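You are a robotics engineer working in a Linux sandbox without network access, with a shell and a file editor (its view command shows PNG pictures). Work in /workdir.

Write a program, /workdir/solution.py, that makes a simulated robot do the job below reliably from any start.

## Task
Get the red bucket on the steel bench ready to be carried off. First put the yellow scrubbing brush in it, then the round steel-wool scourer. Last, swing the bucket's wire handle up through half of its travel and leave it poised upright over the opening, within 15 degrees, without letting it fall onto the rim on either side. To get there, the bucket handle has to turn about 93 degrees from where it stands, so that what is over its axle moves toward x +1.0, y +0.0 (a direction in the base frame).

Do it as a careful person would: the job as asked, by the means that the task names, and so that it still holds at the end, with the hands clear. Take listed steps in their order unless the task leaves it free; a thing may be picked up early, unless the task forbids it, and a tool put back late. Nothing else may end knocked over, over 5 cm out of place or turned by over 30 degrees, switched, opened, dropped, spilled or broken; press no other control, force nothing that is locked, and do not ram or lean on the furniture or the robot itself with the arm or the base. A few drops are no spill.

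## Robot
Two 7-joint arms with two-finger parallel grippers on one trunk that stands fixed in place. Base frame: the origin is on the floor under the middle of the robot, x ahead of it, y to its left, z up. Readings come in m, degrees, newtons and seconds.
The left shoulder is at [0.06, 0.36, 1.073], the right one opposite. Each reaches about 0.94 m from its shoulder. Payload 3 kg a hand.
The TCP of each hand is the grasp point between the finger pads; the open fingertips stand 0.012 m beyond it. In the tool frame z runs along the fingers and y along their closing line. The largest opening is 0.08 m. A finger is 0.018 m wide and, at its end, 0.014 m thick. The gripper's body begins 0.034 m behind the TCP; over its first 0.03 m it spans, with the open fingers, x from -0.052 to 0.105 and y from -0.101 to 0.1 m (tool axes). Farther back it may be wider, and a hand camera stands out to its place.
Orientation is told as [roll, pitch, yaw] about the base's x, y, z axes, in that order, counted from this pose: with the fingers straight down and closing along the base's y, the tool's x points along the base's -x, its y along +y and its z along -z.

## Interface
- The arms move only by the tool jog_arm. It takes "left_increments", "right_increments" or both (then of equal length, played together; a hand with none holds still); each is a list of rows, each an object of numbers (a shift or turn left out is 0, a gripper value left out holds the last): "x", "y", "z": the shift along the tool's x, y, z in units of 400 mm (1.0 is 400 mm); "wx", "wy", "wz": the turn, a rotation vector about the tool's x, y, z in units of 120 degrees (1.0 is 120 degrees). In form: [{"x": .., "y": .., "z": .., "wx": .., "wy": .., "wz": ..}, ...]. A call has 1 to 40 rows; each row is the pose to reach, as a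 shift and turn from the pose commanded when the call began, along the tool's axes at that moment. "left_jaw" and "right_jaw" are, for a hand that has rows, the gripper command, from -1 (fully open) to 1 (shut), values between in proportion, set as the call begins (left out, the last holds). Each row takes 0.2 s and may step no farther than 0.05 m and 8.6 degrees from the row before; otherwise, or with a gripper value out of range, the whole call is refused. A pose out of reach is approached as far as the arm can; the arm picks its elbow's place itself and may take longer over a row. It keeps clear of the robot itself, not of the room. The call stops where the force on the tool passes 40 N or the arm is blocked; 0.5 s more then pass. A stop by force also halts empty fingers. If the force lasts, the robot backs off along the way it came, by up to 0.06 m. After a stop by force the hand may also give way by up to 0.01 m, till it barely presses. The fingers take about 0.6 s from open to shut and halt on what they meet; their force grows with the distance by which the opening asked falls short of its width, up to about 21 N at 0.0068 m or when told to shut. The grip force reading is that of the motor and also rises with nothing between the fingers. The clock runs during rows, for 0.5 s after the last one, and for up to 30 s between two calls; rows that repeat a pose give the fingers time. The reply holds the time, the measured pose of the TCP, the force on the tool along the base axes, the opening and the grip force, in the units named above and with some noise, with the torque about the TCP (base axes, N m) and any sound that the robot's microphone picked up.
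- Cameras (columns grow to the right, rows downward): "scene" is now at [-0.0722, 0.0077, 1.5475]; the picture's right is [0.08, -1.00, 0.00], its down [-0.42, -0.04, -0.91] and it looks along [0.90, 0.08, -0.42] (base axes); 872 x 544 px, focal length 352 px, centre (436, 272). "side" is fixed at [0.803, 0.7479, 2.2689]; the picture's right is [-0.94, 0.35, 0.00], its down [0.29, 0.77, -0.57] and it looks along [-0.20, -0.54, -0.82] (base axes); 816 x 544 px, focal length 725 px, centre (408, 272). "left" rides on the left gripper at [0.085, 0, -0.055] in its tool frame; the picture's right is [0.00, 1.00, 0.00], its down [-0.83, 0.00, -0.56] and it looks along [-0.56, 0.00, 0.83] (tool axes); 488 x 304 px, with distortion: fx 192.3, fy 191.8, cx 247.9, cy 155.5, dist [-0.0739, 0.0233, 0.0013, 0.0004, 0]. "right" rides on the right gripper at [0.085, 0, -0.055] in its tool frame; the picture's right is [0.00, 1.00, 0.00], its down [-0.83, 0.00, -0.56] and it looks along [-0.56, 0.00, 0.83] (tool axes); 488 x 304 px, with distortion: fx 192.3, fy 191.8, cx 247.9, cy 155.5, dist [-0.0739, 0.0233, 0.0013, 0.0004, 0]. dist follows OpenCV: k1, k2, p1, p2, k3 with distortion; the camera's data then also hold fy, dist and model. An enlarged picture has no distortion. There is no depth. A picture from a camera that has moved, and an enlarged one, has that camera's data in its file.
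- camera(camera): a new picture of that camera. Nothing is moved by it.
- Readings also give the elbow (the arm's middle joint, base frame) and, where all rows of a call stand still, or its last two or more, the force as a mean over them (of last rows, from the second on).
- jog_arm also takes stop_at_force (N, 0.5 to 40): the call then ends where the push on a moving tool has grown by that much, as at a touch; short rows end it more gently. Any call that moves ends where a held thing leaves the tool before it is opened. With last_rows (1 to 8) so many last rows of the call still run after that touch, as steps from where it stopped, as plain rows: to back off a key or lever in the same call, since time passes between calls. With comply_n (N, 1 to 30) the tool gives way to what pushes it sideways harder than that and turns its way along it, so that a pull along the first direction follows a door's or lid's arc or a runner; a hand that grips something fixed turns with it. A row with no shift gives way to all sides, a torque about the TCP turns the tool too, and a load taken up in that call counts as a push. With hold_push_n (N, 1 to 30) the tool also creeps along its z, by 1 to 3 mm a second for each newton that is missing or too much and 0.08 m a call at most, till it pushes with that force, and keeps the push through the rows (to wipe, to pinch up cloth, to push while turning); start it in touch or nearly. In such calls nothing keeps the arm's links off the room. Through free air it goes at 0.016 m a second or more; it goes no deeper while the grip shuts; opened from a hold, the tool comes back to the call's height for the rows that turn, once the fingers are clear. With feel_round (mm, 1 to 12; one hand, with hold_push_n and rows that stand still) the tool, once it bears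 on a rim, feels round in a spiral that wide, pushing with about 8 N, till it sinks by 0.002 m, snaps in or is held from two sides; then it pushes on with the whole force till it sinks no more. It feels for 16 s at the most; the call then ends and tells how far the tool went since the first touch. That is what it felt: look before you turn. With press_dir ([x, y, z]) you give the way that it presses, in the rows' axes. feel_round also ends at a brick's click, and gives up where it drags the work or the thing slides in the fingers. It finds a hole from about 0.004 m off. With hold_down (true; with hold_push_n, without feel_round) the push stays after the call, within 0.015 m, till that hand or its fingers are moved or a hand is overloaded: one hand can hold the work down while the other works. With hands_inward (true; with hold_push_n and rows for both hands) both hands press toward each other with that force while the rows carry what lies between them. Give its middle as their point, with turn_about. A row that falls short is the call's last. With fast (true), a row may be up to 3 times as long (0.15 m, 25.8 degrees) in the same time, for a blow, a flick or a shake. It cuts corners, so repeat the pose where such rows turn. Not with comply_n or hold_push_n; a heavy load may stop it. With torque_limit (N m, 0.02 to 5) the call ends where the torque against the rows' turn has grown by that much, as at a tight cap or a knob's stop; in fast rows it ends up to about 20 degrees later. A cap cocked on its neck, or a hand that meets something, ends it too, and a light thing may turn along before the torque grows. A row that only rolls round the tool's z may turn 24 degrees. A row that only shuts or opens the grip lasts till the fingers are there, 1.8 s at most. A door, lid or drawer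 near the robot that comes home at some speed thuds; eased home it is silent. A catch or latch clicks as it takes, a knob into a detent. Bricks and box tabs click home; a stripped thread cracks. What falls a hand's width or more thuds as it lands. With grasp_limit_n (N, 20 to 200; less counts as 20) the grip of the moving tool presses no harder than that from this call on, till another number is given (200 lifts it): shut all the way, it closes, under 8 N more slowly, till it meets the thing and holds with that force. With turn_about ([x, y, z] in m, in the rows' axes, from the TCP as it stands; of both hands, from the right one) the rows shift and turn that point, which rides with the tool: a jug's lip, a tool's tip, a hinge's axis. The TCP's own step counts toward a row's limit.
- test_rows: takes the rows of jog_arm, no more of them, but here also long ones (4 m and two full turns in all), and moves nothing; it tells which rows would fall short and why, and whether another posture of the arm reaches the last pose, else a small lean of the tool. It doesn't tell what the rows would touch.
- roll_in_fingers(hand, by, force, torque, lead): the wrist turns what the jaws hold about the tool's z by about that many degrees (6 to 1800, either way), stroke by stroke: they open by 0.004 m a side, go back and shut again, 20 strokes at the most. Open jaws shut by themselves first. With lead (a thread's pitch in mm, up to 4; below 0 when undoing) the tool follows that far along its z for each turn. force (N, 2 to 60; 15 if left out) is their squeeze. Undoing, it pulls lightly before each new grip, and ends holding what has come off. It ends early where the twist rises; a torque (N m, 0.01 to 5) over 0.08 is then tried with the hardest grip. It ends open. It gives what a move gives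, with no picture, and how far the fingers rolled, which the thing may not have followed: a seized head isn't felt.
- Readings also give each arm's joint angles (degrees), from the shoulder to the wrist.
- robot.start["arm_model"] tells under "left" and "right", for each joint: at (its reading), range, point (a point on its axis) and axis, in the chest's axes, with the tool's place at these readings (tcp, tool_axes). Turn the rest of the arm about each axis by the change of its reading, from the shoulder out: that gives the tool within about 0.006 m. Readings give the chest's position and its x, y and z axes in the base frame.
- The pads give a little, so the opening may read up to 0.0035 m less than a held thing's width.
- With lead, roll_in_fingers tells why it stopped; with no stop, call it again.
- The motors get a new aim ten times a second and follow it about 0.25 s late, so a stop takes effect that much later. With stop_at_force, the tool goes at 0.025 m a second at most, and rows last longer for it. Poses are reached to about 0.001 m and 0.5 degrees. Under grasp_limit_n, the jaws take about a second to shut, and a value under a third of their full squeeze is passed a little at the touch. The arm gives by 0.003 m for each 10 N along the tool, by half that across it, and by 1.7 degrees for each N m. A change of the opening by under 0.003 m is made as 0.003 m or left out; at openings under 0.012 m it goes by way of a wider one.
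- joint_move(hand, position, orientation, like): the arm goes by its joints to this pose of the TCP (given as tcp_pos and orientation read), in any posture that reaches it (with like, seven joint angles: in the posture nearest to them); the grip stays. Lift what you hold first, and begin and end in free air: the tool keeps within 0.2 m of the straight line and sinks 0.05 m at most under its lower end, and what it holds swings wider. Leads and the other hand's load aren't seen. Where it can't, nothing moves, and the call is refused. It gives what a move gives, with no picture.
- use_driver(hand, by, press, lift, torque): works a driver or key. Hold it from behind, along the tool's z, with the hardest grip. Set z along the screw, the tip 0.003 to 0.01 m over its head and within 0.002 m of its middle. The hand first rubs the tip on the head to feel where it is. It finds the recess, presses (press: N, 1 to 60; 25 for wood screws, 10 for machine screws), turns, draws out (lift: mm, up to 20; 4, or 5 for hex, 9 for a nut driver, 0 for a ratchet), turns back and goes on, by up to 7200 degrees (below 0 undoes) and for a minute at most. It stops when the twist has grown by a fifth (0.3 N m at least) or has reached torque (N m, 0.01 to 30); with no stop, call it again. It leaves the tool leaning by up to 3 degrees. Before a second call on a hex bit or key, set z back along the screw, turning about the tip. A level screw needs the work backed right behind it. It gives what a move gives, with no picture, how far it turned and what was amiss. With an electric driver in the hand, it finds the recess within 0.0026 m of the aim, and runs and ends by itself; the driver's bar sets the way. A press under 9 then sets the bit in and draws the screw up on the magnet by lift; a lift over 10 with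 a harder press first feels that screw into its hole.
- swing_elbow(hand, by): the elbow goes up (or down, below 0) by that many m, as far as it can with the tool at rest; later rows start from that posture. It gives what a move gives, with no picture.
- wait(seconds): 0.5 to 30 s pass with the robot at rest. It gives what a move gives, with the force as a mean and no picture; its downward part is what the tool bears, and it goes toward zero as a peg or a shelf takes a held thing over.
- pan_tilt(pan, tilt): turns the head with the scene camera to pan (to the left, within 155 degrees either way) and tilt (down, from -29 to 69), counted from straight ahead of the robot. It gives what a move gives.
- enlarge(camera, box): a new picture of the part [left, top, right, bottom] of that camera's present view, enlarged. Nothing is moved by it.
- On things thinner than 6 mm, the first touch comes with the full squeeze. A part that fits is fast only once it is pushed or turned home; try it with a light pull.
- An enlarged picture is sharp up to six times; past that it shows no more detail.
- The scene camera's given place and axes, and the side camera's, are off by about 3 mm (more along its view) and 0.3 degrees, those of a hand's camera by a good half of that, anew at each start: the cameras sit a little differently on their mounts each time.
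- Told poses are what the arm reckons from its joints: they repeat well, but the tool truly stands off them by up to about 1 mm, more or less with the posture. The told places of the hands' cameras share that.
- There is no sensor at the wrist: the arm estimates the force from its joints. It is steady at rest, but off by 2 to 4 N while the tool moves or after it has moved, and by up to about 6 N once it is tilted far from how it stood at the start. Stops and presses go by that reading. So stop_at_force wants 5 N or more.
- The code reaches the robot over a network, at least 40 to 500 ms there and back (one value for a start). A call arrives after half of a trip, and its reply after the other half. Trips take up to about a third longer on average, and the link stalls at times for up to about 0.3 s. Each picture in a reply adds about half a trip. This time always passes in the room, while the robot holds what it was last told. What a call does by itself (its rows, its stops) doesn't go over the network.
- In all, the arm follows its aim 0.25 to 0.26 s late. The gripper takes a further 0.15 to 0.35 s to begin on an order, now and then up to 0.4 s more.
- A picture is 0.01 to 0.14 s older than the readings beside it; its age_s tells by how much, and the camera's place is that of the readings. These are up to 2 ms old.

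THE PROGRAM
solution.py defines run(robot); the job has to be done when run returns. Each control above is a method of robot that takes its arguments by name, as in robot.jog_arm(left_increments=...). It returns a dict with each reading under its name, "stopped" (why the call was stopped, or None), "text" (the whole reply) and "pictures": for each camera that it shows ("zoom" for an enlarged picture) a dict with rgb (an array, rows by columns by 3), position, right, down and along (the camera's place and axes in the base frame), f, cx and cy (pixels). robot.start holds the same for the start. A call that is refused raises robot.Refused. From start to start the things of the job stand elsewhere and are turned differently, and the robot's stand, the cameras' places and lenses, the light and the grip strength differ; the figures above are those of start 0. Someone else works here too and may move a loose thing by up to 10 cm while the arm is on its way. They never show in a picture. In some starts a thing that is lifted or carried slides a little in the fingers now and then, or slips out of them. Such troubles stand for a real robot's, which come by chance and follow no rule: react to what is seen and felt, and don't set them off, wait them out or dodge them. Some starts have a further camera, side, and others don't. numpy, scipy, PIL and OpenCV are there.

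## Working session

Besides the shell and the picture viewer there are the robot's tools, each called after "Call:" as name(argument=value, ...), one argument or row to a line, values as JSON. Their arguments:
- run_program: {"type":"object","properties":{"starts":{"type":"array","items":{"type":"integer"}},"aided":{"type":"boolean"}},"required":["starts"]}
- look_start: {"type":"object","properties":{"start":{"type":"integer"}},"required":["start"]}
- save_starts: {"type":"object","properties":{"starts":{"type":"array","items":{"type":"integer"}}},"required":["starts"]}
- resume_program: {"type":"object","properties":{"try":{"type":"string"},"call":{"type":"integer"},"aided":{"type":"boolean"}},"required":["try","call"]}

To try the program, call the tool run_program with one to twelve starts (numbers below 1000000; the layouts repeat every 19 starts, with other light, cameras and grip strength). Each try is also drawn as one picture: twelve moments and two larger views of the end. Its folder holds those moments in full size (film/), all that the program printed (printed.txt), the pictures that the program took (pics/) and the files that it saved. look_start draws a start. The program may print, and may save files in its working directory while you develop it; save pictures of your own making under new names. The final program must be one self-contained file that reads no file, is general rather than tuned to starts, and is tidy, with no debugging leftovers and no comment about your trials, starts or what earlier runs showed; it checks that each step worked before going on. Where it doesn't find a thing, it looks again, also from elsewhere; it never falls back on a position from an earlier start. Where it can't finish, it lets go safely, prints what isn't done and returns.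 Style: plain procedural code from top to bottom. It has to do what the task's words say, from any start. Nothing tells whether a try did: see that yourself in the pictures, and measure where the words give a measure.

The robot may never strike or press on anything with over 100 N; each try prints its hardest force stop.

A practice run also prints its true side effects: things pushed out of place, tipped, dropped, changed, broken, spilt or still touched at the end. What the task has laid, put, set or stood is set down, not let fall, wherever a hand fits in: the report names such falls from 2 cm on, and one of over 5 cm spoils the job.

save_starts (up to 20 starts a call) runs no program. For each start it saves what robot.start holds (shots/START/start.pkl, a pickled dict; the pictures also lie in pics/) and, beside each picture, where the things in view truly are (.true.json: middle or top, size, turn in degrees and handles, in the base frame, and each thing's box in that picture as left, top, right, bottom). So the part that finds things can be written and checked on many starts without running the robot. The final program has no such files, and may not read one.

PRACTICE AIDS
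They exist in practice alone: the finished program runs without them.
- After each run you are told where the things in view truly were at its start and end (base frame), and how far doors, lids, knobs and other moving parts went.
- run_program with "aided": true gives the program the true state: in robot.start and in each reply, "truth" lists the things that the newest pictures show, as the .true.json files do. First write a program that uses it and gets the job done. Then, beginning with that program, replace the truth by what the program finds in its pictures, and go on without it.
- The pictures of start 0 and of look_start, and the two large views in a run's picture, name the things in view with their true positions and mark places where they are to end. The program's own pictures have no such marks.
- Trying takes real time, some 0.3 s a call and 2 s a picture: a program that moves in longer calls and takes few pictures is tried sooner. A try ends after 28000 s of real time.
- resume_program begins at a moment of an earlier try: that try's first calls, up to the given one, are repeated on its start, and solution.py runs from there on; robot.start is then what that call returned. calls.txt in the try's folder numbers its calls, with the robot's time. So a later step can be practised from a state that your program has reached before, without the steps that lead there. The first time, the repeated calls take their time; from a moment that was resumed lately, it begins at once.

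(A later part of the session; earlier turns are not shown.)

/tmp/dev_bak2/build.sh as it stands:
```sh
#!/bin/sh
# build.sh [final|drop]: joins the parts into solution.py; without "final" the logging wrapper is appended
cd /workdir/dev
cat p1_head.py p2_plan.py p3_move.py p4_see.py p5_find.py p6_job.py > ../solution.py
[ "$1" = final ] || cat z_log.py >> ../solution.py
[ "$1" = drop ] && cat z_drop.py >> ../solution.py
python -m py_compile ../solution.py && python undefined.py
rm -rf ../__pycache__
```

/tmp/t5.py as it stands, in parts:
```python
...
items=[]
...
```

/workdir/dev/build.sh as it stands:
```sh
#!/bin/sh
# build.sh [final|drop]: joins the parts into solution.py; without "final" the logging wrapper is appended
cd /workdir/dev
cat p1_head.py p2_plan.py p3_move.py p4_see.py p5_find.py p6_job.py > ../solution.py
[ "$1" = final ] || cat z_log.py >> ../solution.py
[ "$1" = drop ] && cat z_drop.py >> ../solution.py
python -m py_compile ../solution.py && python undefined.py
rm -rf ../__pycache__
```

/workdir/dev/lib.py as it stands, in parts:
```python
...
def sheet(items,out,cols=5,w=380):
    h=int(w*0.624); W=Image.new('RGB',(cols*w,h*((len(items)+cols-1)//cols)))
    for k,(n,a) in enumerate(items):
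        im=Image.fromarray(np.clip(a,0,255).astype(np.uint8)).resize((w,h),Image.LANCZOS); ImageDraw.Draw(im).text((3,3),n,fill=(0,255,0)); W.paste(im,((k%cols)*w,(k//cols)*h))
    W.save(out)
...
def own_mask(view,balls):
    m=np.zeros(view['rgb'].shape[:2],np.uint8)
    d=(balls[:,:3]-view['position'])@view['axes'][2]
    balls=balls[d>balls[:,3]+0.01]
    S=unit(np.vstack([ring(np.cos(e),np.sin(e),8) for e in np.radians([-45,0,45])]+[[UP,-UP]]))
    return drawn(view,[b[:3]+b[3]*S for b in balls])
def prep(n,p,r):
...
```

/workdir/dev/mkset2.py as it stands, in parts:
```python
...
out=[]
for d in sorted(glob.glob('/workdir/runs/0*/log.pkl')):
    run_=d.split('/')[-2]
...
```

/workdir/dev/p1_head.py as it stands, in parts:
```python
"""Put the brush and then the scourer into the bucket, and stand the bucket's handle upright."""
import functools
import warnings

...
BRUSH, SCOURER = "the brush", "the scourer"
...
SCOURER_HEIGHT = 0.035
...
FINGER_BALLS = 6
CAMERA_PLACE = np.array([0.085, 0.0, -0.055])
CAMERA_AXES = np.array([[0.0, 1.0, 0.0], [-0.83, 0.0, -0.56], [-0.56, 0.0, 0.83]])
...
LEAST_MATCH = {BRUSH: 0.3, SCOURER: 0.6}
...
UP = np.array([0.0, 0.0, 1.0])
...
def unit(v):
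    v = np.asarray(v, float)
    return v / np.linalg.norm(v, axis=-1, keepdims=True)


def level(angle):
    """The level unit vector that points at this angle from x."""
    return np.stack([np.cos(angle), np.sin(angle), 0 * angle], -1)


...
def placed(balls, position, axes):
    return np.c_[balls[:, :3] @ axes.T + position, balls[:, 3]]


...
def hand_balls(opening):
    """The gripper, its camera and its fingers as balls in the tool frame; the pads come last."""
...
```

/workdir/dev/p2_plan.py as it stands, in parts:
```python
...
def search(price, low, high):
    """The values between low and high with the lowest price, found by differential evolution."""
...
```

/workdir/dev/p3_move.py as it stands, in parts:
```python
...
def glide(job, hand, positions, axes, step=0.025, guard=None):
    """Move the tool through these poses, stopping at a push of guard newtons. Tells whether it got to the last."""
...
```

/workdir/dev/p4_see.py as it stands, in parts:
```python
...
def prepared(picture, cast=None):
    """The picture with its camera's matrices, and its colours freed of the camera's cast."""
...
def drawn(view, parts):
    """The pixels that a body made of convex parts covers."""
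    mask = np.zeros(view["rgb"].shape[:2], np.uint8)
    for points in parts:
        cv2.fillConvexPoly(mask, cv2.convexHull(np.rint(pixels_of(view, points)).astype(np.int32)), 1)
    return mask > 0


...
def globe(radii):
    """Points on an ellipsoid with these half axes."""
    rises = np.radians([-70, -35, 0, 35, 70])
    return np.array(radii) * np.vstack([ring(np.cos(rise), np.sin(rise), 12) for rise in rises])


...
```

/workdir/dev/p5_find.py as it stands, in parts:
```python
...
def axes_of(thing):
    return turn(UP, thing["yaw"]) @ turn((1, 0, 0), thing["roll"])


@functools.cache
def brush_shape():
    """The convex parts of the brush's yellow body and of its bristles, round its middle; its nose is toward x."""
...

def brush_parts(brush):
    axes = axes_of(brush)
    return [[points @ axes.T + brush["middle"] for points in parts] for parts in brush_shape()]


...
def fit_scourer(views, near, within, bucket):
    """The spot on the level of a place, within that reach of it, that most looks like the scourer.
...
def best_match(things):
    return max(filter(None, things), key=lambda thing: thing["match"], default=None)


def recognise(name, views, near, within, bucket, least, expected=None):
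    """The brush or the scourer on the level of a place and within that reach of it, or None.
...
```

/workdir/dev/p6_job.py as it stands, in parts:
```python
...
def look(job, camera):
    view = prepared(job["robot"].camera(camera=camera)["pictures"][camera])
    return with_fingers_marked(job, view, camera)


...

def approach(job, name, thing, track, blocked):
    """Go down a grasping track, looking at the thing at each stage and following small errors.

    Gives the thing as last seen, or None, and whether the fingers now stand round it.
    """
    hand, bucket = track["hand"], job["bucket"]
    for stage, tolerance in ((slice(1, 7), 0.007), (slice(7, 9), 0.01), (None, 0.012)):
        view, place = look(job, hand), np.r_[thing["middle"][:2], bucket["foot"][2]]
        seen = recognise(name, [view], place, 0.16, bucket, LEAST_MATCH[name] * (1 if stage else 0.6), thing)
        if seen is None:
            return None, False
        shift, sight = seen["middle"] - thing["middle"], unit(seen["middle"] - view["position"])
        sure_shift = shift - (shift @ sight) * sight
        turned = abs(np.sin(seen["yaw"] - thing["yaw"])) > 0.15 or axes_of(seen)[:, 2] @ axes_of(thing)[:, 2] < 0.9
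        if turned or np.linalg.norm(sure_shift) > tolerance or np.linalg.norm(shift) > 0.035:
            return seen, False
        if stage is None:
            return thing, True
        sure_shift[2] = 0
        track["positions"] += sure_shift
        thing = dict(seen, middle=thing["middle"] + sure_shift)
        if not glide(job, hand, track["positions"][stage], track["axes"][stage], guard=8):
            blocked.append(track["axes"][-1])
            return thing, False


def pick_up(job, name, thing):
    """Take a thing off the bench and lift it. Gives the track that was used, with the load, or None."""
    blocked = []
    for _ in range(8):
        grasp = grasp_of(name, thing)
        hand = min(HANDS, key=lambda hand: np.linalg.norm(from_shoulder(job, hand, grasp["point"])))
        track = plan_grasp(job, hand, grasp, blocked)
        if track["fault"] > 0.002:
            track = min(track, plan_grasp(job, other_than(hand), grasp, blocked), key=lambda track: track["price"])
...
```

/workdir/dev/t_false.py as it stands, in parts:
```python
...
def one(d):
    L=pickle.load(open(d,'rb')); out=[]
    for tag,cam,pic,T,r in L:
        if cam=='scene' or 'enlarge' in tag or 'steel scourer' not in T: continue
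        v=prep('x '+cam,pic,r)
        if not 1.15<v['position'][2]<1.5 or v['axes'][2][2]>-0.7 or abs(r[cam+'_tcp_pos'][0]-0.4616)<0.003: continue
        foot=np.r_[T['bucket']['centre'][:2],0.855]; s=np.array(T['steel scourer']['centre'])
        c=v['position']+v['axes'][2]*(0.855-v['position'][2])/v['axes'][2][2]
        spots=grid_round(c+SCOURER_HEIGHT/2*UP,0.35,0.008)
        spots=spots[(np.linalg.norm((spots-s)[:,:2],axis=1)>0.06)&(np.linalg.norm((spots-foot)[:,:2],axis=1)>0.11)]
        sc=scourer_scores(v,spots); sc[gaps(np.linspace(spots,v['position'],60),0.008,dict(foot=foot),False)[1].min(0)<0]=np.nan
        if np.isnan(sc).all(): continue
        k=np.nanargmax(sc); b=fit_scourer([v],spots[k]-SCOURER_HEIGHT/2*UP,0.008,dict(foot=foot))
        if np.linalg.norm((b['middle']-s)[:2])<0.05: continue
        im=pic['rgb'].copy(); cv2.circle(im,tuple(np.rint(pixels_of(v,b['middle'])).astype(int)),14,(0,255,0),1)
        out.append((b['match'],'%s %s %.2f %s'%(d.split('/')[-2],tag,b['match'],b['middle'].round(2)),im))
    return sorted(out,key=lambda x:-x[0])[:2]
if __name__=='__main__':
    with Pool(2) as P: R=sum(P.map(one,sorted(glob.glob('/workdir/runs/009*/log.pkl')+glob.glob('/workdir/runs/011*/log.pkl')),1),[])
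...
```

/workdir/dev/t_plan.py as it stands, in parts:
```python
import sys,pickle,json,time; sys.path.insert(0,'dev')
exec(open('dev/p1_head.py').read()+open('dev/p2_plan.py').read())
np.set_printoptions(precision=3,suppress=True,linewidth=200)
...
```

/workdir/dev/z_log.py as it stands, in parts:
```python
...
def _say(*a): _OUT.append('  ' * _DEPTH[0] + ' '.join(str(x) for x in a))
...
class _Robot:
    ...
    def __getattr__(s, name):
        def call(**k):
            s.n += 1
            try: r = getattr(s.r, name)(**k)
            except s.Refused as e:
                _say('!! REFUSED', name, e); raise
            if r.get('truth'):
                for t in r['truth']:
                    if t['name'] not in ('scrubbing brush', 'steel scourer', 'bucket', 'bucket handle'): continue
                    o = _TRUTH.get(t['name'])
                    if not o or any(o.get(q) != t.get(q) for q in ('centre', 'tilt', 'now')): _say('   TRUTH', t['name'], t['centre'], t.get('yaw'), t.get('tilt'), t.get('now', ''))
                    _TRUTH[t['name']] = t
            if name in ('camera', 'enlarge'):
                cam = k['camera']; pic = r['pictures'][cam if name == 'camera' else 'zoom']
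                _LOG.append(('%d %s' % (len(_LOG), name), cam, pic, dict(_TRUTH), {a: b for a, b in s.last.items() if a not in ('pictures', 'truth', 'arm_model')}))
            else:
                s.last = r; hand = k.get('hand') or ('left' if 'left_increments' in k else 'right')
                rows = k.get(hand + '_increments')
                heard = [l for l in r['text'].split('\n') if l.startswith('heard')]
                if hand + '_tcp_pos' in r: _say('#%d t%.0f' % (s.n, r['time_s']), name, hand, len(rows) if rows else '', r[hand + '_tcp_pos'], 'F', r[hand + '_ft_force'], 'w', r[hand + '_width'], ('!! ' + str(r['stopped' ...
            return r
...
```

```bash
cd /workdir; ls runs/017_start50/pics | grep png | tr '\n' ' '; cat > dev/t_pics.py <<'E'
exec(open('/workdir/dev/lib.py').read())
it=[]
for a in sys.argv[3:]:
    for f in sorted(glob.glob('/workdir/runs/'+a)): it.append((f.split('/')[-3][4:]+' '+f.split('/')[-1],np.array(Image.open(f).convert('RGB'))))
sheet(it,'/workdir/viz/a.png',int(sys.argv[1]),int(sys.argv[2]))
E
python dev/t_pics.py 4 460 '017_start50/pics/*left.png'
```

```text
000_left.png 000_right.png 000_scene.png 000_side.png 003_scene.png 004_zoom.png 005_left.png 006_right.png 007_scene.png 008_scene.png 009_left.png 010_right.png 014_scene.png 015_right.png 018_right.png 021_right.png 028_scene.png 031_scene.png 037_right.png 038_zoom.png 043_scene.png 044_scene.png 045_left.png 046_right.png 050_scene.png 051_left.png 054_left.png 061_scene.png 062_left.png 065_left.png 067_left.png 072_scene.png 073_left.png 078_scene.png 079_left.png 082_left.png 084_left.png 091_scene.png 093_scene.png 100_left.png 101_zoom.png 102_scene.png 108_scene.png 109_right.png 114_right.png 116_scene.png 117_zoom.png 
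```

View /workdir/viz/a.png

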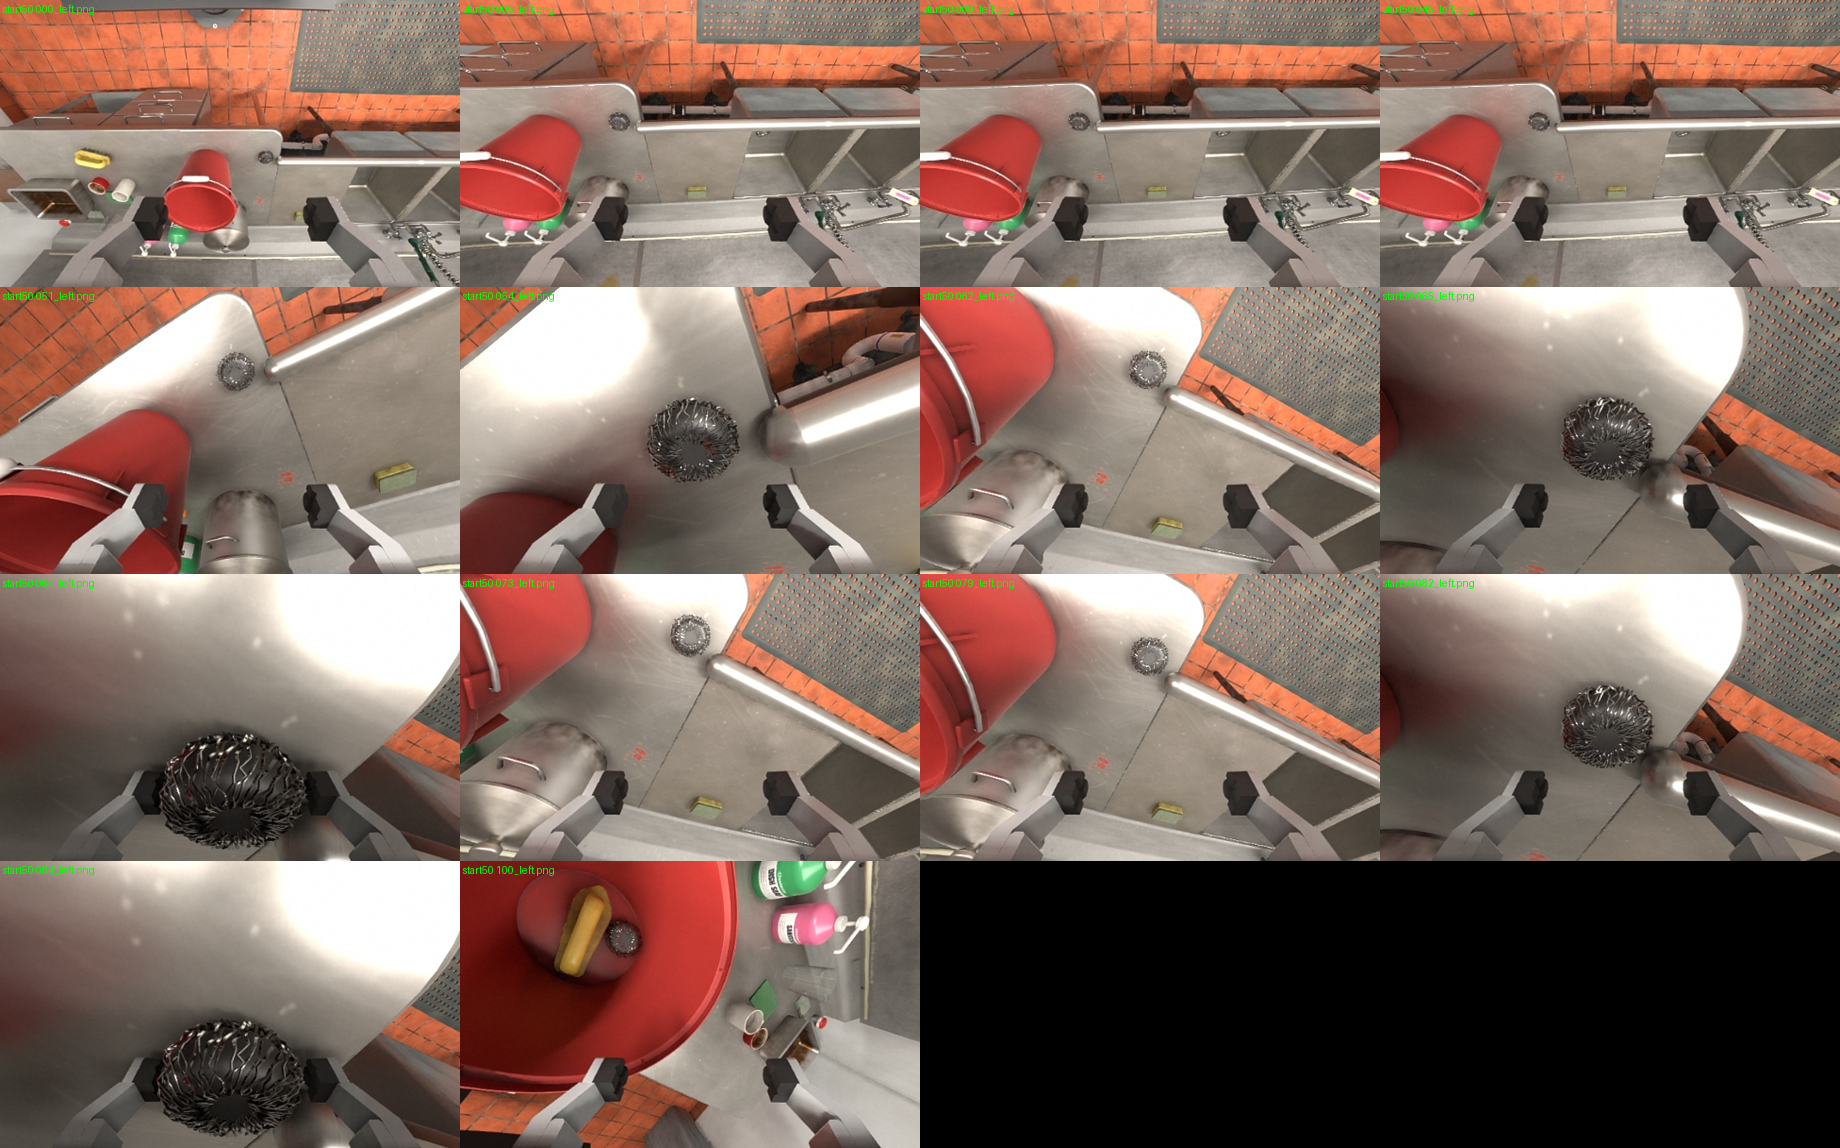

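```bash
cd /workdir; cat runs/017_start50/pics/067_left.json; cat > dev/t_s3.py <<'E'
exec(open('/workdir/dev/lib.py').read())
def load(f,opening=0.08):
    p=json.load(open(f.replace('.png','.json'))); p=p.get('camera',p) if isinstance(p.get('camera'),dict) else p
    p['rgb']=np.array(Image.open(f).convert('RGB')); v=prepared(p)
    ax=Rot.from_matrix(v['axes'].T@CAMERA_AXES).as_matrix(); pos=v['position']-ax@CAMERA_PLACE
    fingers=placed(hand_balls(opening)[-FINGER_BALLS:],pos,ax)
    v['unused']=drawn(v,[b[:3]+globe(b[3]+0.003) for b in fingers]); v['tcp']=pos
    return v
if __name__=='__main__':
  for n in ('051','054','062','065','067','073','079','082','084'):
    v=load('/workdir/runs/017_start50/pics/%s_left.png'%n)
    for z in (0.851,0.855,0.86):
        b=fit_scourer([v],np.array([0.735,0.277,z]),0.16,dict(foot=np.array([0.805,0,0.855])))
        print(n,v['tcp'].round(3),z,b['middle'].round(4),round(b['match'],2))
E
python dev/t_s3.py
```

```text
{"position": [0.6574, 0.244, 0.9317], "right": [-0.4184, 0.9083, 0.0], "down": [0.7669, 0.3532, 0.5358], "along": [0.4867, 0.2241, -0.8444], "f": 192.3, "cx": 247.9, "cy": 155.5, "fy": 191.8, "dist": [-0.0739, 0.0233, 0.0013, 0.0004, 0], "model": "radial", "age_s": 0.085}051 [0.732 0.277 1.169] 0.851 [0.7352 0.2787 0.8685] 0.89
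051 [0.732 0.277 1.169] 0.855 [0.7343 0.279  0.8725] 0.9
051 [0.732 0.277 1.169] 0.86 [0.7331 0.2794 0.8775] 0.9
054 [0.735 0.279 0.933] 0.851 [0.7375 0.2761 0.8685] 0.86
054 [0.735 0.279 0.933] 0.855 [0.7351 0.2777 0.8725] 0.97
054 [0.735 0.279 0.933] 0.86 [0.7321 0.2793 0.8775] 1.0
062 [0.735 0.284 1.169] 0.851 [0.7311 0.2803 0.8685] 0.91
062 [0.735 0.284 1.169] 0.855 [0.7301 0.2798 0.8725] 0.91
062 [0.735 0.284 1.169] 0.86 [0.729  0.2792 0.8775] 0.91
065 [0.732 0.283 0.934] 0.851 [0.7361 0.28   0.8685] 0.88
065 [0.732 0.283 0.934] 0.855 [0.7336 0.2788 0.8725] 0.93
065 [0.732 0.283 0.934] 0.86 [0.7304 0.2775 0.8775] 0.95
067 [0.733 0.279 0.874] 0.851 [0.7311 0.2767 0.8685] 0.55
067 [0.733 0.279 0.874] 0.855 [0.7308 0.2745 0.8725] 0.75
067 [0.733 0.279 0.874] 0.86 [0.7267 0.277  0.8775] 0.96
073 [0.767 0.297 1.169] 0.851 [0.7316 0.2807 0.8685] 0.94
073 [0.767 0.297 1.169] 0.855 [0.731  0.2802 0.8725] 0.95
073 [0.767 0.297 1.169] 0.86 [0.7301 0.2795 0.8775] 0.95
079 [0.731 0.285 1.169] 0.851 [0.7318 0.2799 0.8685] 0.9
079 [0.731 0.285 1.169] 0.855 [0.731  0.2795 0.8725] 0.9
079 [0.731 0.285 1.169] 0.86 [0.7299 0.279  0.8775] 0.9
082 [0.732 0.282 0.934] 0.851 [0.7368 0.2798 0.8685] 0.86
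082 [0.732 0.282 0.934] 0.855 [0.7342 0.2791 0.8725] 0.91
082 [0.732 0.282 0.934] 0.86 [0.731  0.2775 0.8775] 0.94
084 [0.733 0.28  0.874] 0.851 [0.7738 0.2946 0.8685] 0.54
084 [0.733 0.28  0.874] 0.855 [0.7312 0.2761 0.8725] 0.71
084 [0.733 0.28  0.874] 0.86 [0.7257 0.2759 0.8775] 0.94
```

```bash
cd /workdir; cat > dev/t_s3b.py <<'E'
exec(open('/workdir/dev/lib.py').read())
rows=[]
for d in sorted(glob.glob('/workdir/runs/0*/log.pkl')):
    run_=d.split('/')[-2]
    if int(run_[:3])<9: continue
    L=None
    for l in open(d.replace('log.pkl','out.txt')).read().split('\n'):
        m=re.search(r'recognise the scourer \(<view (\d+)>\) \[(.*?)\] 0.1600 0.3600',l)
        if not m: continue
        L=L or pickle.load(open(d,'rb')); tag,cam,pic,T,r=L[int(m.group(1))]; near=np.array(eval('['+m.group(2)+']'))
        v=prep('x '+cam,pic,r); bucket=dict(foot=np.r_[T['bucket']['centre'][:2],0.855]); s=np.array(T['steel scourer']['centre'])
        def fit(p,w):
            b=fit_scourer([v],p,w,bucket); sh=b['middle']-p-SCOURER_HEIGHT/2*UP; si=unit(b['middle']-v['position'])
            return b['match'],1e3*np.linalg.norm(sh-(sh@si)*si)
        row=[1e3*(near[2]-0.855),1e3*np.linalg.norm((near-s)[:2]),*fit(near,0.16),*fit(near,0.008)]
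        row+=[fit(np.r_[near[:2],0.855+dz],0.008)[0] for dz in (-0.006,0,0.006)]
        row+=[max(fit(near+dd*level(np.array(a)),0.008)[0] for a in np.arange(6)*1.047) for dd in (0.05,)]
        rows.append(row); print(run_,np.round(row,2))
R=np.array(rows); print(R.min(0).round(2),np.median(R,0).round(2),R.max(0).round(2))
E
timeout 570 python dev/t_s3b.py
```

```text
011_start20 [0.2  2.06 0.81 1.4  0.81 1.4  0.54 0.81 0.98 0.36]
011_start27 [1.8  1.28 0.99 2.86 0.99 2.76 0.43 0.96 0.51 0.58]
011_start30 [-1.4   2.77  0.69  2.44  0.69  2.44  0.51  0.75  0.92  0.24]
011_start31 [-0.2   1.9   0.59  2.66  0.59  2.66  0.47  0.6   0.93  0.38]
011_start32 [-2.4   1.44  0.83  2.35  0.83  2.35  0.64  0.87  0.93  0.31]
011_start33 [2.1  2.4  0.9  1.86 0.9  1.86 0.58 0.81 0.99 0.52]
011_start34 [2.1  1.8  0.73 2.35 0.73 2.35 0.4  0.62 0.92 0.44]
011_start35 [0.9  1.71 0.65 2.88 0.65 2.88 0.46 0.64 0.89 0.49]
011_start36 [-1.5   2.27  0.56 18.5   0.41  3.79  0.33  0.49  0.79  0.42]
011_start36 [-1.5   2.38  0.42  3.04  0.42  3.04  0.38  0.49  0.77  0.41]
011_start37 [-1.3   2.64  0.73  0.76  0.73  0.76  0.58  0.83  0.94  0.32]
011_start39 [-1.4   1.7   0.84  1.54  0.84  1.54  0.59  0.88  0.98  0.3 ]
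011_start48 [-1.8   3.01  0.68  1.37  0.68  1.37  0.49  0.8   0.96  0.29]
013_start42 [-2.9   3.55  0.73  2.6   0.73  2.6   0.6   0.84  0.94  0.5 ]
013_start42 [-2.8   4.3   0.66  1.79  0.66  1.79  0.5   0.86  0.92  0.42]
015_start40 [5.5  3.58 0.83 3.79 0.83 3.7  0.5  0.6  0.87 0.23]
015_start43 [-1.8   2.48  0.68  3.5   0.68  3.5   0.54  0.78  0.91  0.51]
015_start44 [-2.2   3.98  0.81  1.85  0.81  1.85  0.67  0.8   0.82  0.22]
015_start45 [0.   4.18 0.91 2.68 0.91 2.68 0.48 0.91 0.9  0.38]
015_start46 [1.3  2.2  0.89 2.55 0.89 2.57 0.38 0.86 0.55 0.46]
015_start47 [1.8  1.08 0.71 0.75 0.71 0.75 0.42 0.6  0.87 0.35]
016_start33 [2.2  2.38 0.96 1.41 0.96 1.41 0.56 0.83 1.   0.43]
016_start33 [2.2  2.36 0.93 2.26 0.93 2.26 0.52 0.82 0.99 0.49]
016_start40 [5.6  3.83 0.85 3.47 0.85 3.47 0.5  0.66 0.85 0.25]
016_start40 [5.6  2.94 0.74 3.31 0.74 3.31 0.43 0.6  0.76 0.3 ]
016_start43 [-1.7   2.21  0.67  4.42  0.67  4.42  0.55  0.73  0.92  0.47]
016_start43 [-1.7   2.38  0.7   4.56  0.7   4.56  0.54  0.82  0.96  0.39]
016_start44 [-2.3   4.08  0.76  2.33  0.76  2.33  0.68  0.75  0.81  0.19]
016_start44 [-2.3   2.24  0.81  2.41  0.81  2.41  0.68  0.82  0.85  0.31]
016_start45 [0.   4.47 0.95 3.06 0.95 3.05 0.49 0.95 0.82 0.37]
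016_start46 [1.3  2.28 0.93 2.32 0.93 2.33 0.37 0.85 0.55 0.33]
016_start46 [1.3  3.52 0.65 3.25 0.65 3.25 0.4  0.57 0.83 0.28]
[-2.9   1.08  0.42  0.75  0.41  0.75  0.33  0.49  0.51  0.19] [-0.1   2.38  0.75  2.49  0.75  2.5   0.5   0.8   0.91  0.37] [ 5.6   4.47  0.99 18.5   0.99  4.56  0.68  0.96  1.    0.58]
```

```bash
cd /workdir; python - <<'E'
p=open('dev/p6_job.py').read()
old=p[p.index('def approach'):p.index('def pick_up')]
new='''def small_shift(view, thing, seen, tolerance):
    """The level shift, across the line of sight, with which a thing is seen; None if it is turned or farther off."""
    shift, sight = seen["middle"] - thing["middle"], unit(seen["middle"] - view["position"])
    across = shift - (shift @ sight) * sight
    turned = abs(np.sin(seen["yaw"] - thing["yaw"])) > 0.15 or axes_of(seen)[:, 2] @ axes_of(thing)[:, 2] < 0.9
    if turned or np.linalg.norm(across) > tolerance or np.linalg.norm(shift) > 0.035:
        return None
    return across * (1, 1, 0)


def is_in_place(name, view, thing, bucket):
    """Tells whether a picture from very close by shows the thing where it was.

    From there a small error in its height changes its size, so several heights are tried.
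    """
    places = [np.r_[thing["middle"][:2], bucket["foot"][2] + rise] for rise in (-0.004, 0, 0.004, 0.008)]
    seen = best_match(recognise(name, [view], place, 0.008, bucket, LEAST_MATCH[name], thing) for place in places)
    return seen is not None and small_shift(view, thing, seen, 0.012) is not None


def approach(job, name, thing, track, blocked):
    """Go down a grasping track, looking at the thing at each stage and following small errors.

    Gives the thing as last seen, or None, and whether the fingers now stand round it.
    """
    hand, bucket = track["hand"], job["bucket"]
    for stage, tolerance in ((slice(1, 7), 0.007), (slice(7, 9), 0.01)):
        view, place = look(job, hand), np.r_[thing["middle"][:2], bucket["foot"][2]]
        seen = recognise(name, [view], place, 0.16, bucket, LEAST_MATCH[name], thing)
        shift = seen and small_shift(view, thing, seen, tolerance)
        if shift is None:
            return seen, False
        track["positions"] += shift
        thing = dict(seen, middle=thing["middle"] + shift)
        if not glide(job, hand, track["positions"][stage], track["axes"][stage], guard=8):
            blocked.append(track["axes"][-1])
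            return thing, False
    return (thing, True) if is_in_place(name, look(job, hand), thing, bucket) else (None, False)


'''
p=p.replace(old,new); open('dev/p6_job.py','w').write(p)
E
cat > dev/t_s3c.py <<'E'
exec(open('/workdir/dev/lib.py').read())
res={}
for d in sorted(glob.glob('/workdir/runs/0*/log.pkl')):
    run_=d.split('/')[-2]
    if int(run_[:3])<9: continue
    L=None; last=None
    for l in open(d.replace('log.pkl','out.txt')).read().split('\n'):
        m=re.search(r'recognise (the \w+) \(<view (\d+)>\) \[(.*?)\] 0.1600 0.(3600|1800)',l)
        if not m: continue
        name=m.group(1); L=L or pickle.load(open(d,'rb')); tag,cam,pic,T,r=L[int(m.group(2))]; near=np.array(eval('['+m.group(3)+']'))
        v=prep('x '+cam,pic,r); bucket=dict(foot=np.r_[T['bucket']['centre'][:2],near[2]])
        if name==SCOURER: thing=dict(middle=near+SCOURER_HEIGHT/2*UP,yaw=0.,roll=0.)
        else:
            t=T['scrubbing brush']; yaw=np.radians(t['yaw']); c=np.array(t['centre'],float)
            roll=0.0 if t['tilt']<60 else -1.85*np.sign((np.array(t['handles'][0])-c)@level(np.array(yaw+np.pi/2)))
            thing=dict(middle=near+(0.026 if roll else 0.042)*UP,yaw=yaw,roll=roll)
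        key=(name,bool(thing['roll'])); t0=time.time()
        ok=is_in_place(name,v,thing,bucket); dt=time.time()-t0
        places=[np.r_[thing["middle"][:2], bucket["foot"][2] + rise] for rise in (-0.004, 0, 0.004, 0.008)]
        b=best_match(recognise(name,[v],p,0.008,bucket,-9,thing) for p in places)
        a=np.random.default_rng(len(l)+int(m.group(2))).uniform(0,6.28)
        moved=[is_in_place(name,v,dict(thing,middle=thing['middle']+dd*level(np.array(a))),bucket) for dd in (0.03,0.06)]
        res.setdefault(key,[]).append((ok,b['match'] if b else -1,dt,*moved))
        if not ok: print(run_,m.group(2),name,b,thing)
for k,r in res.items():
    r=np.array(r,float); print(k,len(r),'ok',r[:,0].mean(),'match',np.sort(r[:,1])[:5].round(2),'dt',r[:,2].max().round(1),'accepted when off by 3, 6 cm',r[:,3:].mean(0))
E
timeout 570 python dev/t_s3c.py
```

```text
('the brush', False) 36 ok 1.0 match [0.78 0.8  0.82 0.82 0.82] dt 0.2 accepted when off by 3, 6 cm [0. 0.]
('the scourer', False) 32 ok 1.0 match [0.78 0.79 0.81 0.83 0.85] dt 0.3 accepted when off by 3, 6 cm [0. 0.]
('the brush', True) 42 ok 1.0 match [0.41 0.43 0.43 0.56 0.57] dt 0.3 accepted when off by 3, 6 cm [0. 0.]
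```

```bash
cd /workdir; python - <<'E'
p=open('dev/p5_find.py').read()
p=p.replace('@functools.cache\n','')
p=p.replace('''def brush_parts(brush):
    axes = axes_of(brush)
    return [[points @ axes.T + brush["middle"] for points in parts] for parts in brush_shape()]
''','''BRUSH_SHAPE = brush_shape()


def brush_parts(brush):
    axes = axes_of(brush)
    return [[points @ axes.T + brush["middle"] for points in parts] for parts in BRUSH_SHAPE]
''')
open('dev/p5_find.py','w').write(p)
p=open('dev/p1_head.py').read(); open('dev/p1_head.py','w').write(p.replace('import functools\n',''))
E
cat > dev/z_shift.py <<'E'

# ---- staged wrong belief (dev only): as if the bucket had been moved after planning
_DONE = set()
def _shift(job, key, k):
    if key in _DONE: return
    _DONE.add(key); a = (abs(job['robot'].start['left_tcp_pos'][0] * 1e4) + 2.1 * k) % 6.283
    d = 0.08 * level(np.array(a)); b = job['bucket']; _say('>>>> BELIEF SHIFTED', d.round(3))
    b.update(foot=b['foot'] + d, in_scene=b['in_scene'] + d)
_pl, _ps = plan_lowering, plan_swing
def plan_lowering(job, hand, load):
    _shift(job, len(load), len(load)); return _pl(job, hand, load)
def plan_swing(job, hand):
    _shift(job, 'swing', 1); return _ps(job, hand)
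E
sed -i 's|^\[ "$1" = drop \].*|&\n[ "$1" = shift ] \&\& cat z_shift.py >> ../solution.py|' dev/build.sh; dev/build.sh shift; tail -5 solution.py
```

```text
unused globals set()
_pl, _ps = plan_lowering, plan_swing
def plan_lowering(job, hand, load):
    _shift(job, len(load), len(load)); return _pl(job, hand, load)
def plan_swing(job, hand):
    _shift(job, 'swing', 1); return _ps(job, hand)
```

Call:
run_program(
  starts=[50,52,54,58,60,44],
  aided=true,
)

```text
start 50: the program ran to its end; ended at 256 s after 88 calls; force stops 0; side effects: none; picture: runs/018_start50/film.png
truly, at the start (base frame, m): scrubbing brush middle [0.732, -0.542, 0.897], turned -106.0 degrees; bucket middle [0.805, -0.001, 0.987], turned -90.0 degrees; steel scourer middle [0.735, 0.277, 0.872], turned 78.0 degrees; bucket handle middle [0.672, -0.001, 1.093], turned to 93.0 degrees (shut 93.0, open -93.0)
truly, at the end (base frame, m): scrubbing brush middle [0.805, 0.007, 0.901], turned 18.0 degrees; bucket middle [0.805, -0.001, 0.987], turned -90.0 degrees; steel scourer middle [0.835, -0.066, 0.89], turned 42.0 degrees; bucket handle middle [0.802, -0.001, 1.233], turned to 1.3 degrees (shut 93.0, open -93.0)
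truly, parts that move: bucket handle turns from 93 (shut) to -93 (open) degrees: 93 at the start, 1.3 to 93 on the way, 1.3 at the end; utensil drawer slides from 0 (shut) to 400 (open) mm: 0 at the start, 0 to 0 on the way, 0 at the end; cutlery drawer slides from 0 (shut) to 400 (open) mm: 0 at the start, 0 to 0 on the way, 0 at the end
The brush and the scourer are in the bucket, and its handle stands upright.

start 52: the program ran to its end; ended at 234 s after 85 calls; force stops 0; side effects: none; picture: runs/018_start52/film.png
truly, at the start (base frame, m): scrubbing brush middle [0.588, -0.267, 0.897], turned 136.0 degrees; bucket middle [0.655, 0.049, 0.987], turned -90.0 degrees; steel scourer middle [0.695, 0.296, 0.872], turned 6.0 degrees; bucket handle middle [0.522, 0.049, 1.093], turned to 93.0 degrees (shut 93.0, open -93.0)
truly, at the end (base frame, m): scrubbing brush middle [0.647, 0.056, 0.901], turned 36.0 degrees; bucket middle [0.655, 0.049, 0.987], turned -90.0 degrees; steel scourer middle [0.665, -0.022, 0.892], turned 37.0 degrees; bucket handle middle [0.657, 0.049, 1.233], turned to -0.6 degrees (shut 93.0, open -93.0)
truly, parts that move: bucket handle turns from 93 (shut) to -93 (open) degrees: 93 at the start, -0.6 to 93 on the way, -0.6 at the end; utensil drawer slides from 0 (shut) to 400 (open) mm: 0 at the start, 0 to 0 on the way, 0 at the end; towel drawer slides from 0 (shut) to 400 (open) mm: 0 at the start, 0 to 0 on the way, 0 at the end; dish soap pump slides from 0 (shut) to 20 (open) mm: -0 at the start, -0 to -0 on the way, -0 at the end
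The brush and the scourer are in the bucket, and its handle stands upright.

start 54: the program ran to its end; ended at 275 s after 90 calls; force stops 0; side effects: none; picture: runs/018_start54/film.png
truly, at the start (base frame, m): scrubbing brush middle [0.689, -0.383, 0.897], turned 163.0 degrees; bucket middle [0.755, 0.049, 0.987], turned -90.0 degrees; steel scourer middle [0.699, 0.255, 0.872], turned 33.0 degrees; bucket handle middle [0.622, 0.049, 1.093], turned to 93.0 degrees (shut 93.0, open -93.0)
truly, at the end (base frame, m): scrubbing brush middle [0.749, 0.062, 0.901], turned 37.0 degrees; bucket middle [0.755, 0.049, 0.987], turned -90.0 degrees; steel scourer middle [0.789, -0.006, 0.876], turned 87.0 degrees; bucket handle middle [0.756, 0.049, 1.233], turned to -0.4 degrees (shut 93.0, open -93.0)
truly, parts that move: bucket handle turns from 93 (shut) to -93 (open) degrees: 93 at the start, -0.4 to 93 on the way, -0.4 at the end; utensil drawer slides from 0 (shut) to 400 (open) mm: 0 at the start, 0 to 0 on the way, 0 at the end; sanitiser pump slides from 0 (shut) to 20 (open) mm: -0 at the start, -0 to -0 on the way, -0 at the end; towel drawer slides from 0 (shut) to 400 (open) mm: 0 at the start, 0 to 0 on the way, 0 at the end; dish soap pump slides from 0 (shut) to 20 (open) mm: -0 at the start, -0 to -0 on the way, -0 at the end
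The brush and the scourer are in the bucket, and its handle stands upright.

start 58: the program ran to its end; ended at 249 s after 87 calls; force stops 0; side effects: none; picture: runs/018_start58/film.png
truly, at the start (base frame, m): scrubbing brush middle [0.854, -0.456, 0.897], turned 71.0 degrees; bucket middle [0.855, -0.051, 0.987], turned -90.0 degrees; steel scourer middle [0.748, 0.215, 0.872], turned -16.0 degrees; bucket handle middle [0.722, -0.051, 1.093], turned to 93.0 degrees (shut 93.0, open -93.0)
truly, at the end (base frame, m): scrubbing brush middle [0.875, -0.048, 0.901], turned -167.0 degrees; bucket middle [0.855, -0.051, 0.987], turned -90.0 degrees; steel scourer middle [0.858, 0.006, 0.892], turned -168.0 degrees; bucket handle middle [0.853, -0.051, 1.233], turned to 1.0 degrees (shut 93.0, open -93.0)
truly, parts that move: bucket handle turns from 93 (shut) to -93 (open) degrees: 93 at the start, 1 to 93 on the way, 1 at the end; utensil drawer slides from 0 (shut) to 400 (open) mm: 0 at the start, 0 to 0 on the way, 0 at the end; sanitiser pump slides from 0 (shut) to 20 (open) mm: -0 at the start, -0 to -0 on the way, -0 at the end; towel drawer slides from 0 (shut) to 400 (open) mm: 0 at the start, 0 to 0 on the way, 0 at the end; cutlery drawer slides from 0 (shut) to 400 (open) mm: 0 at the start, 0 to 0 on the way, 0 at the end
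The brush and the scourer are in the bucket, and its handle stands upright.

start 60: the program ran to its end; ended at 245 s after 84 calls; force stops 0; side effects: none; picture: runs/018_start60/film.png
truly, at the start (base frame, m): scrubbing brush middle [0.742, -0.192, 0.897], turned 87.0 degrees; bucket middle [0.655, 0.049, 0.987], turned -90.0 degrees; steel scourer middle [0.743, 0.251, 0.872], turned -77.0 degrees; bucket handle middle [0.522, 0.049, 1.093], turned to 93.0 degrees (shut 93.0, open -93.0)
truly, at the end (base frame, m): scrubbing brush middle [0.644, 0.046, 0.901], turned 24.0 degrees; bucket middle [0.656, 0.049, 0.987], turned -90.0 degrees; steel scourer middle [0.672, -0.018, 0.888], turned -85.0 degrees; bucket handle middle [0.656, 0.049, 1.233], turned to 0.2 degrees (shut 93.0, open -93.0)
truly, parts that move: bucket handle turns from 93 (shut) to -93 (open) degrees: 93 at the start, 0.2 to 93 on the way, 0.2 at the end; dish soap pump slides from 0 (shut) to 20 (open) mm: -0 at the start, -0 to -0 on the way, -0 at the end; sanitiser pump slides from 0 (shut) to 20 (open) mm: -0 at the start, -0 to -0 on the way, -0 at the end; utensil drawer slides from 0 (shut) to 400 (open) mm: 0 at the start, 0 to 0 on the way, 0 at the end; towel drawer slides from 0 (shut) to 400 (open) mm: 0 at the start, 0 to 0 on the way, 0 at the end
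The brush and the scourer are in the bucket, and its handle stands upright.

start 44: the program ran to its end; ended at 257 s after 91 calls; force stops 0; side effects: none; picture: runs/018_start44/film.png
truly, at the start (base frame, m): scrubbing brush middle [0.747, -0.383, 0.897], turned -6.0 degrees; bucket middle [0.805, 0.099, 0.987], turned -90.0 degrees; steel scourer middle [0.942, 0.395, 0.872], turned 50.0 degrees; bucket handle middle [0.672, 0.099, 1.093], turned to 93.0 degrees (shut 93.0, open -93.0)
truly, at the end (base frame, m): scrubbing brush middle [0.818, 0.108, 0.901], turned -148.0 degrees; bucket middle [0.808, 0.101, 0.987], turned -90.0 degrees; steel scourer middle [0.869, 0.073, 0.891], turned 69.0 degrees; bucket handle middle [0.807, 0.101, 1.233], turned to 0.3 degrees (shut 93.0, open -93.0)
truly, parts that move: bucket handle turns from 93 (shut) to -93 (open) degrees: 93 at the start, 0.3 to 93 on the way, 0.3 at the end; utensil drawer slides from 0 (shut) to 400 (open) mm: 0 at the start, 0 to 0 on the way, 0 at the end; cutlery drawer slides from 0 (shut) to 400 (open) mm: 0 at the start, 0 to 0 on the way, 0 at the end
The brush and the scourer are in the bucket, and its handle stands upright.
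```

```bash
cd /workdir; for s in 50 52 54 58 60 44; do echo == $s; grep -E '!!|heard|>>>>' runs/018_start$s/out.txt | cut -c1-210; done; sed -n '/raise_handle\.\.\./,$p' runs/018_start44/out.txt | cut -c1-170; cat > dev/t_fall.py <<'E'
import re,glob,numpy as np
# height of each thing just before the jaws open in the bucket, against where it ends
for name in ('scrubbing brush','steel scourer'):
    out=[]
    for f in sorted(glob.glob('/workdir/runs/01[18]_*/out.txt')):
        z=[];inl=False
        for l in open(f):
            if 'lower_into_bucket...' in l: inl=True; z=[]
            m=re.search(r'TRUTH %s \[(.*?)\]'%name,l)
            if m and inl: z.append(eval(m.group(1))[2])
            if 'lower_into_bucket -> True' in l:
                inl=False
                if len(z)>1: out.append(round(100*max(a-b for a,b in zip(z[-3:],z[-2:]) if a<1.15) if any(a<1.15 for a in z[-3:-1]) else 0,1))
    print(name,sorted(out))
E
python dev/t_fall.py
```

```text
== 50
    >>>> BELIEF SHIFTED [ 0.025 -0.076  0.   ]
      #46 t121 jog_arm left 4 [0.7371, 0.2766, 0.8985] F [1.5, -2.3, 1.6] w 0.0795 !! stopped in row 4 (left hand): the force on the tool changed by as much as was asked; the commanded pose now lies on the row'
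    >>>> BELIEF SHIFTED [-0.075  0.027  0.   ]
  >>>> BELIEF SHIFTED [ 0.012 -0.079  0.   ]
== 52
    >>>> BELIEF SHIFTED [0.058 0.055 0.   ]
    >>>> BELIEF SHIFTED [ 0.007 -0.08   0.   ]
  >>>> BELIEF SHIFTED [0.067 0.044 0.   ]
== 54
    >>>> BELIEF SHIFTED [-0.051 -0.061  0.   ]
    !! REFUSED joint_move it found no way there; nothing moved
    >>>> BELIEF SHIFTED [-0.017  0.078  0.   ]
  >>>> BELIEF SHIFTED [-0.061 -0.052  0.   ]
== 58
    >>>> BELIEF SHIFTED [-0.076  0.025  0.   ]
    #53 t137 jog_arm left 6 [0.7468, 0.2106, 0.8728] F [-1.3, 1.2, 0.0] w 0.0435 !! stopped in row 4 (left hand): the held thing left the tool; the commanded pose is now the measured one 
    >>>> BELIEF SHIFTED [0.066 0.045 0.   ]
    #63 t169 jog_arm left 5 [0.8545, -0.0012, 1.074] F [0.4, 0.3, 0.1] w 0.08  ['heard: thud']
  >>>> BELIEF SHIFTED [-0.071  0.037  0.   ]
== 60
    >>>> BELIEF SHIFTED [-0.072  0.035  0.   ]
    >>>> BELIEF SHIFTED [0.072 0.035 0.   ]
  >>>> BELIEF SHIFTED [-0.065  0.046  0.   ]
== 44
    >>>> BELIEF SHIFTED [ 0.07  -0.039  0.   ]
    !! REFUSED joint_move it found no way there; nothing moved
    >>>> BELIEF SHIFTED [-0.074 -0.031  0.   ]
    !! REFUSED joint_move it found no way there; nothing moved
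  >>>> BELIEF SHIFTED [ 0.062 -0.051  0.   ]
raise_handle...
  fit_bucket (<view 33>) [0.7959, 0.1024, 0.8527] -> [0.7965, 0.1024, 0.8527]
  >>>> BELIEF SHIFTED [ 0.062 -0.051  0.   ]
  plan_swing  left -> {price 0.0398, fault 0.0000, hand left}
  plan_swing  right -> {price 1.0442, fault 0.0490, hand right}
  #76 t211 jog_arm left 5 [0.8183, 0.0209, 1.2128] F [0.0, 0.3, 0.0] w 0.07  
  #77 t217 joint_move left  [0.7358, -0.0876, 1.1987] F [-1.1, 0.2, -0.3] w 0.07  
  #78 t219 joint_move left  [0.6293, 0.0559, 1.1526] F [-0.9, -0.4, -0.1] w 0.07  
  fit_bucket (<view 34>) [0.8578, 0.0518, 0.8527] -> [0.7953, 0.1027, 0.8527]
  fit_handle <view 34> [0.7953, 0.1027, 0.8527] <(80,)> 1.6136 -> None
  fit_bucket (<view 35>) [0.7953, 0.1027, 0.8527] -> [0.7949, 0.1025, 0.8526]
  plan_swing  left -> {price 0.0142, fault 0.0000, hand left}
  plan_swing  right -> {price 0.0573, fault 0.0005, hand right}
  #81 t232 jog_arm left 5 [0.6301, 0.0561, 1.1525] F [-1.2, -0.7, -0.1] w 0.07  
  #82 t234 joint_move left  [0.5671, 0.1019, 1.1523] F [-1.4, -0.7, -0.3] w 0.07  
  fit_bucket (<view 36>) [0.7953, 0.1027, 0.8527] -> [0.797, 0.1025, 0.8527]
  fit_bucket (<view 37>) [0.8066, 0.1028, 0.8527] -> [0.8082, 0.1048, 0.8527]
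  fit_handle <view 37> [0.8077, 0.1041, 0.8527] <(40,)> <(60,)> -> {facing 3.1616, bail 1.6095}
     TRUTH scrubbing brush [0.818, 0.108, 0.901] -148.0 0 
     TRUTH bucket [0.808, 0.101, 0.987] -90.0 0 
     TRUTH steel scourer [0.869, 0.073, 0.891] 69.0 65 
     TRUTH bucket handle [0.807, 0.101, 1.233] None None 0.5
  #85 t249 jog_arm left 39 [0.8298, 0.1039, 1.254] F [0.0, 0.2, -0.1] w 0.07  
     TRUTH bucket handle [0.807, 0.101, 1.233] None None 0.3
  #86 t251 jog_arm left 7 [0.7861, 0.1166, 1.2865] F [-1.2, -0.5, 0.7] w 0.07  
  #87 t254 wait right  [0.4619, -0.5059, 1.3535] F [-0.9, -0.6, -0.3] w 0.0796  
  check_handle... left
    fit_bucket (<view 38>) [0.8077, 0.1041, 0.8527] -> [0.8065, 0.1052, 0.8528]
    fit_handle <view 38> [0.8069, 0.1048, 0.8527] <(40,)> <(193,)> -> {facing 3.1345, bail 0.0045}
    #89 t257 joint_move left  [0.4613, 0.5063, 1.3541] F [0.4, 0.0, 0.1] w 0.07  
    fit_bucket (<view 40>) [0.8069, 0.1048, 0.8527] -> [0.7931, 0.1018, 0.8549]
    fit_handle <view 40> [0.7931, 0.1018, 0.8549] <(29,)> <(29,)> -> {facing 3.1399, bail 0.0054}
  check_handle -> True
raise_handle -> True
real time 407.38633489608765
scrubbing brush [0.0, 0.0, 2.2, 2.3, 2.4, 2.6, 2.8, 3.0, 3.6, 3.9, 5.3, 5.6, 5.8, 6.4, 7.7, 7.9, 8.1, 11.7, 12.0, 16.1]
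steel scourer [0.2, 5.0, 7.1, 7.2, 7.7, 7.8, 7.9, 8.0, 8.1, 8.2, 8.4, 8.5, 8.7, 9.8, 11.1, 18.3, 18.3, 18.5]
```

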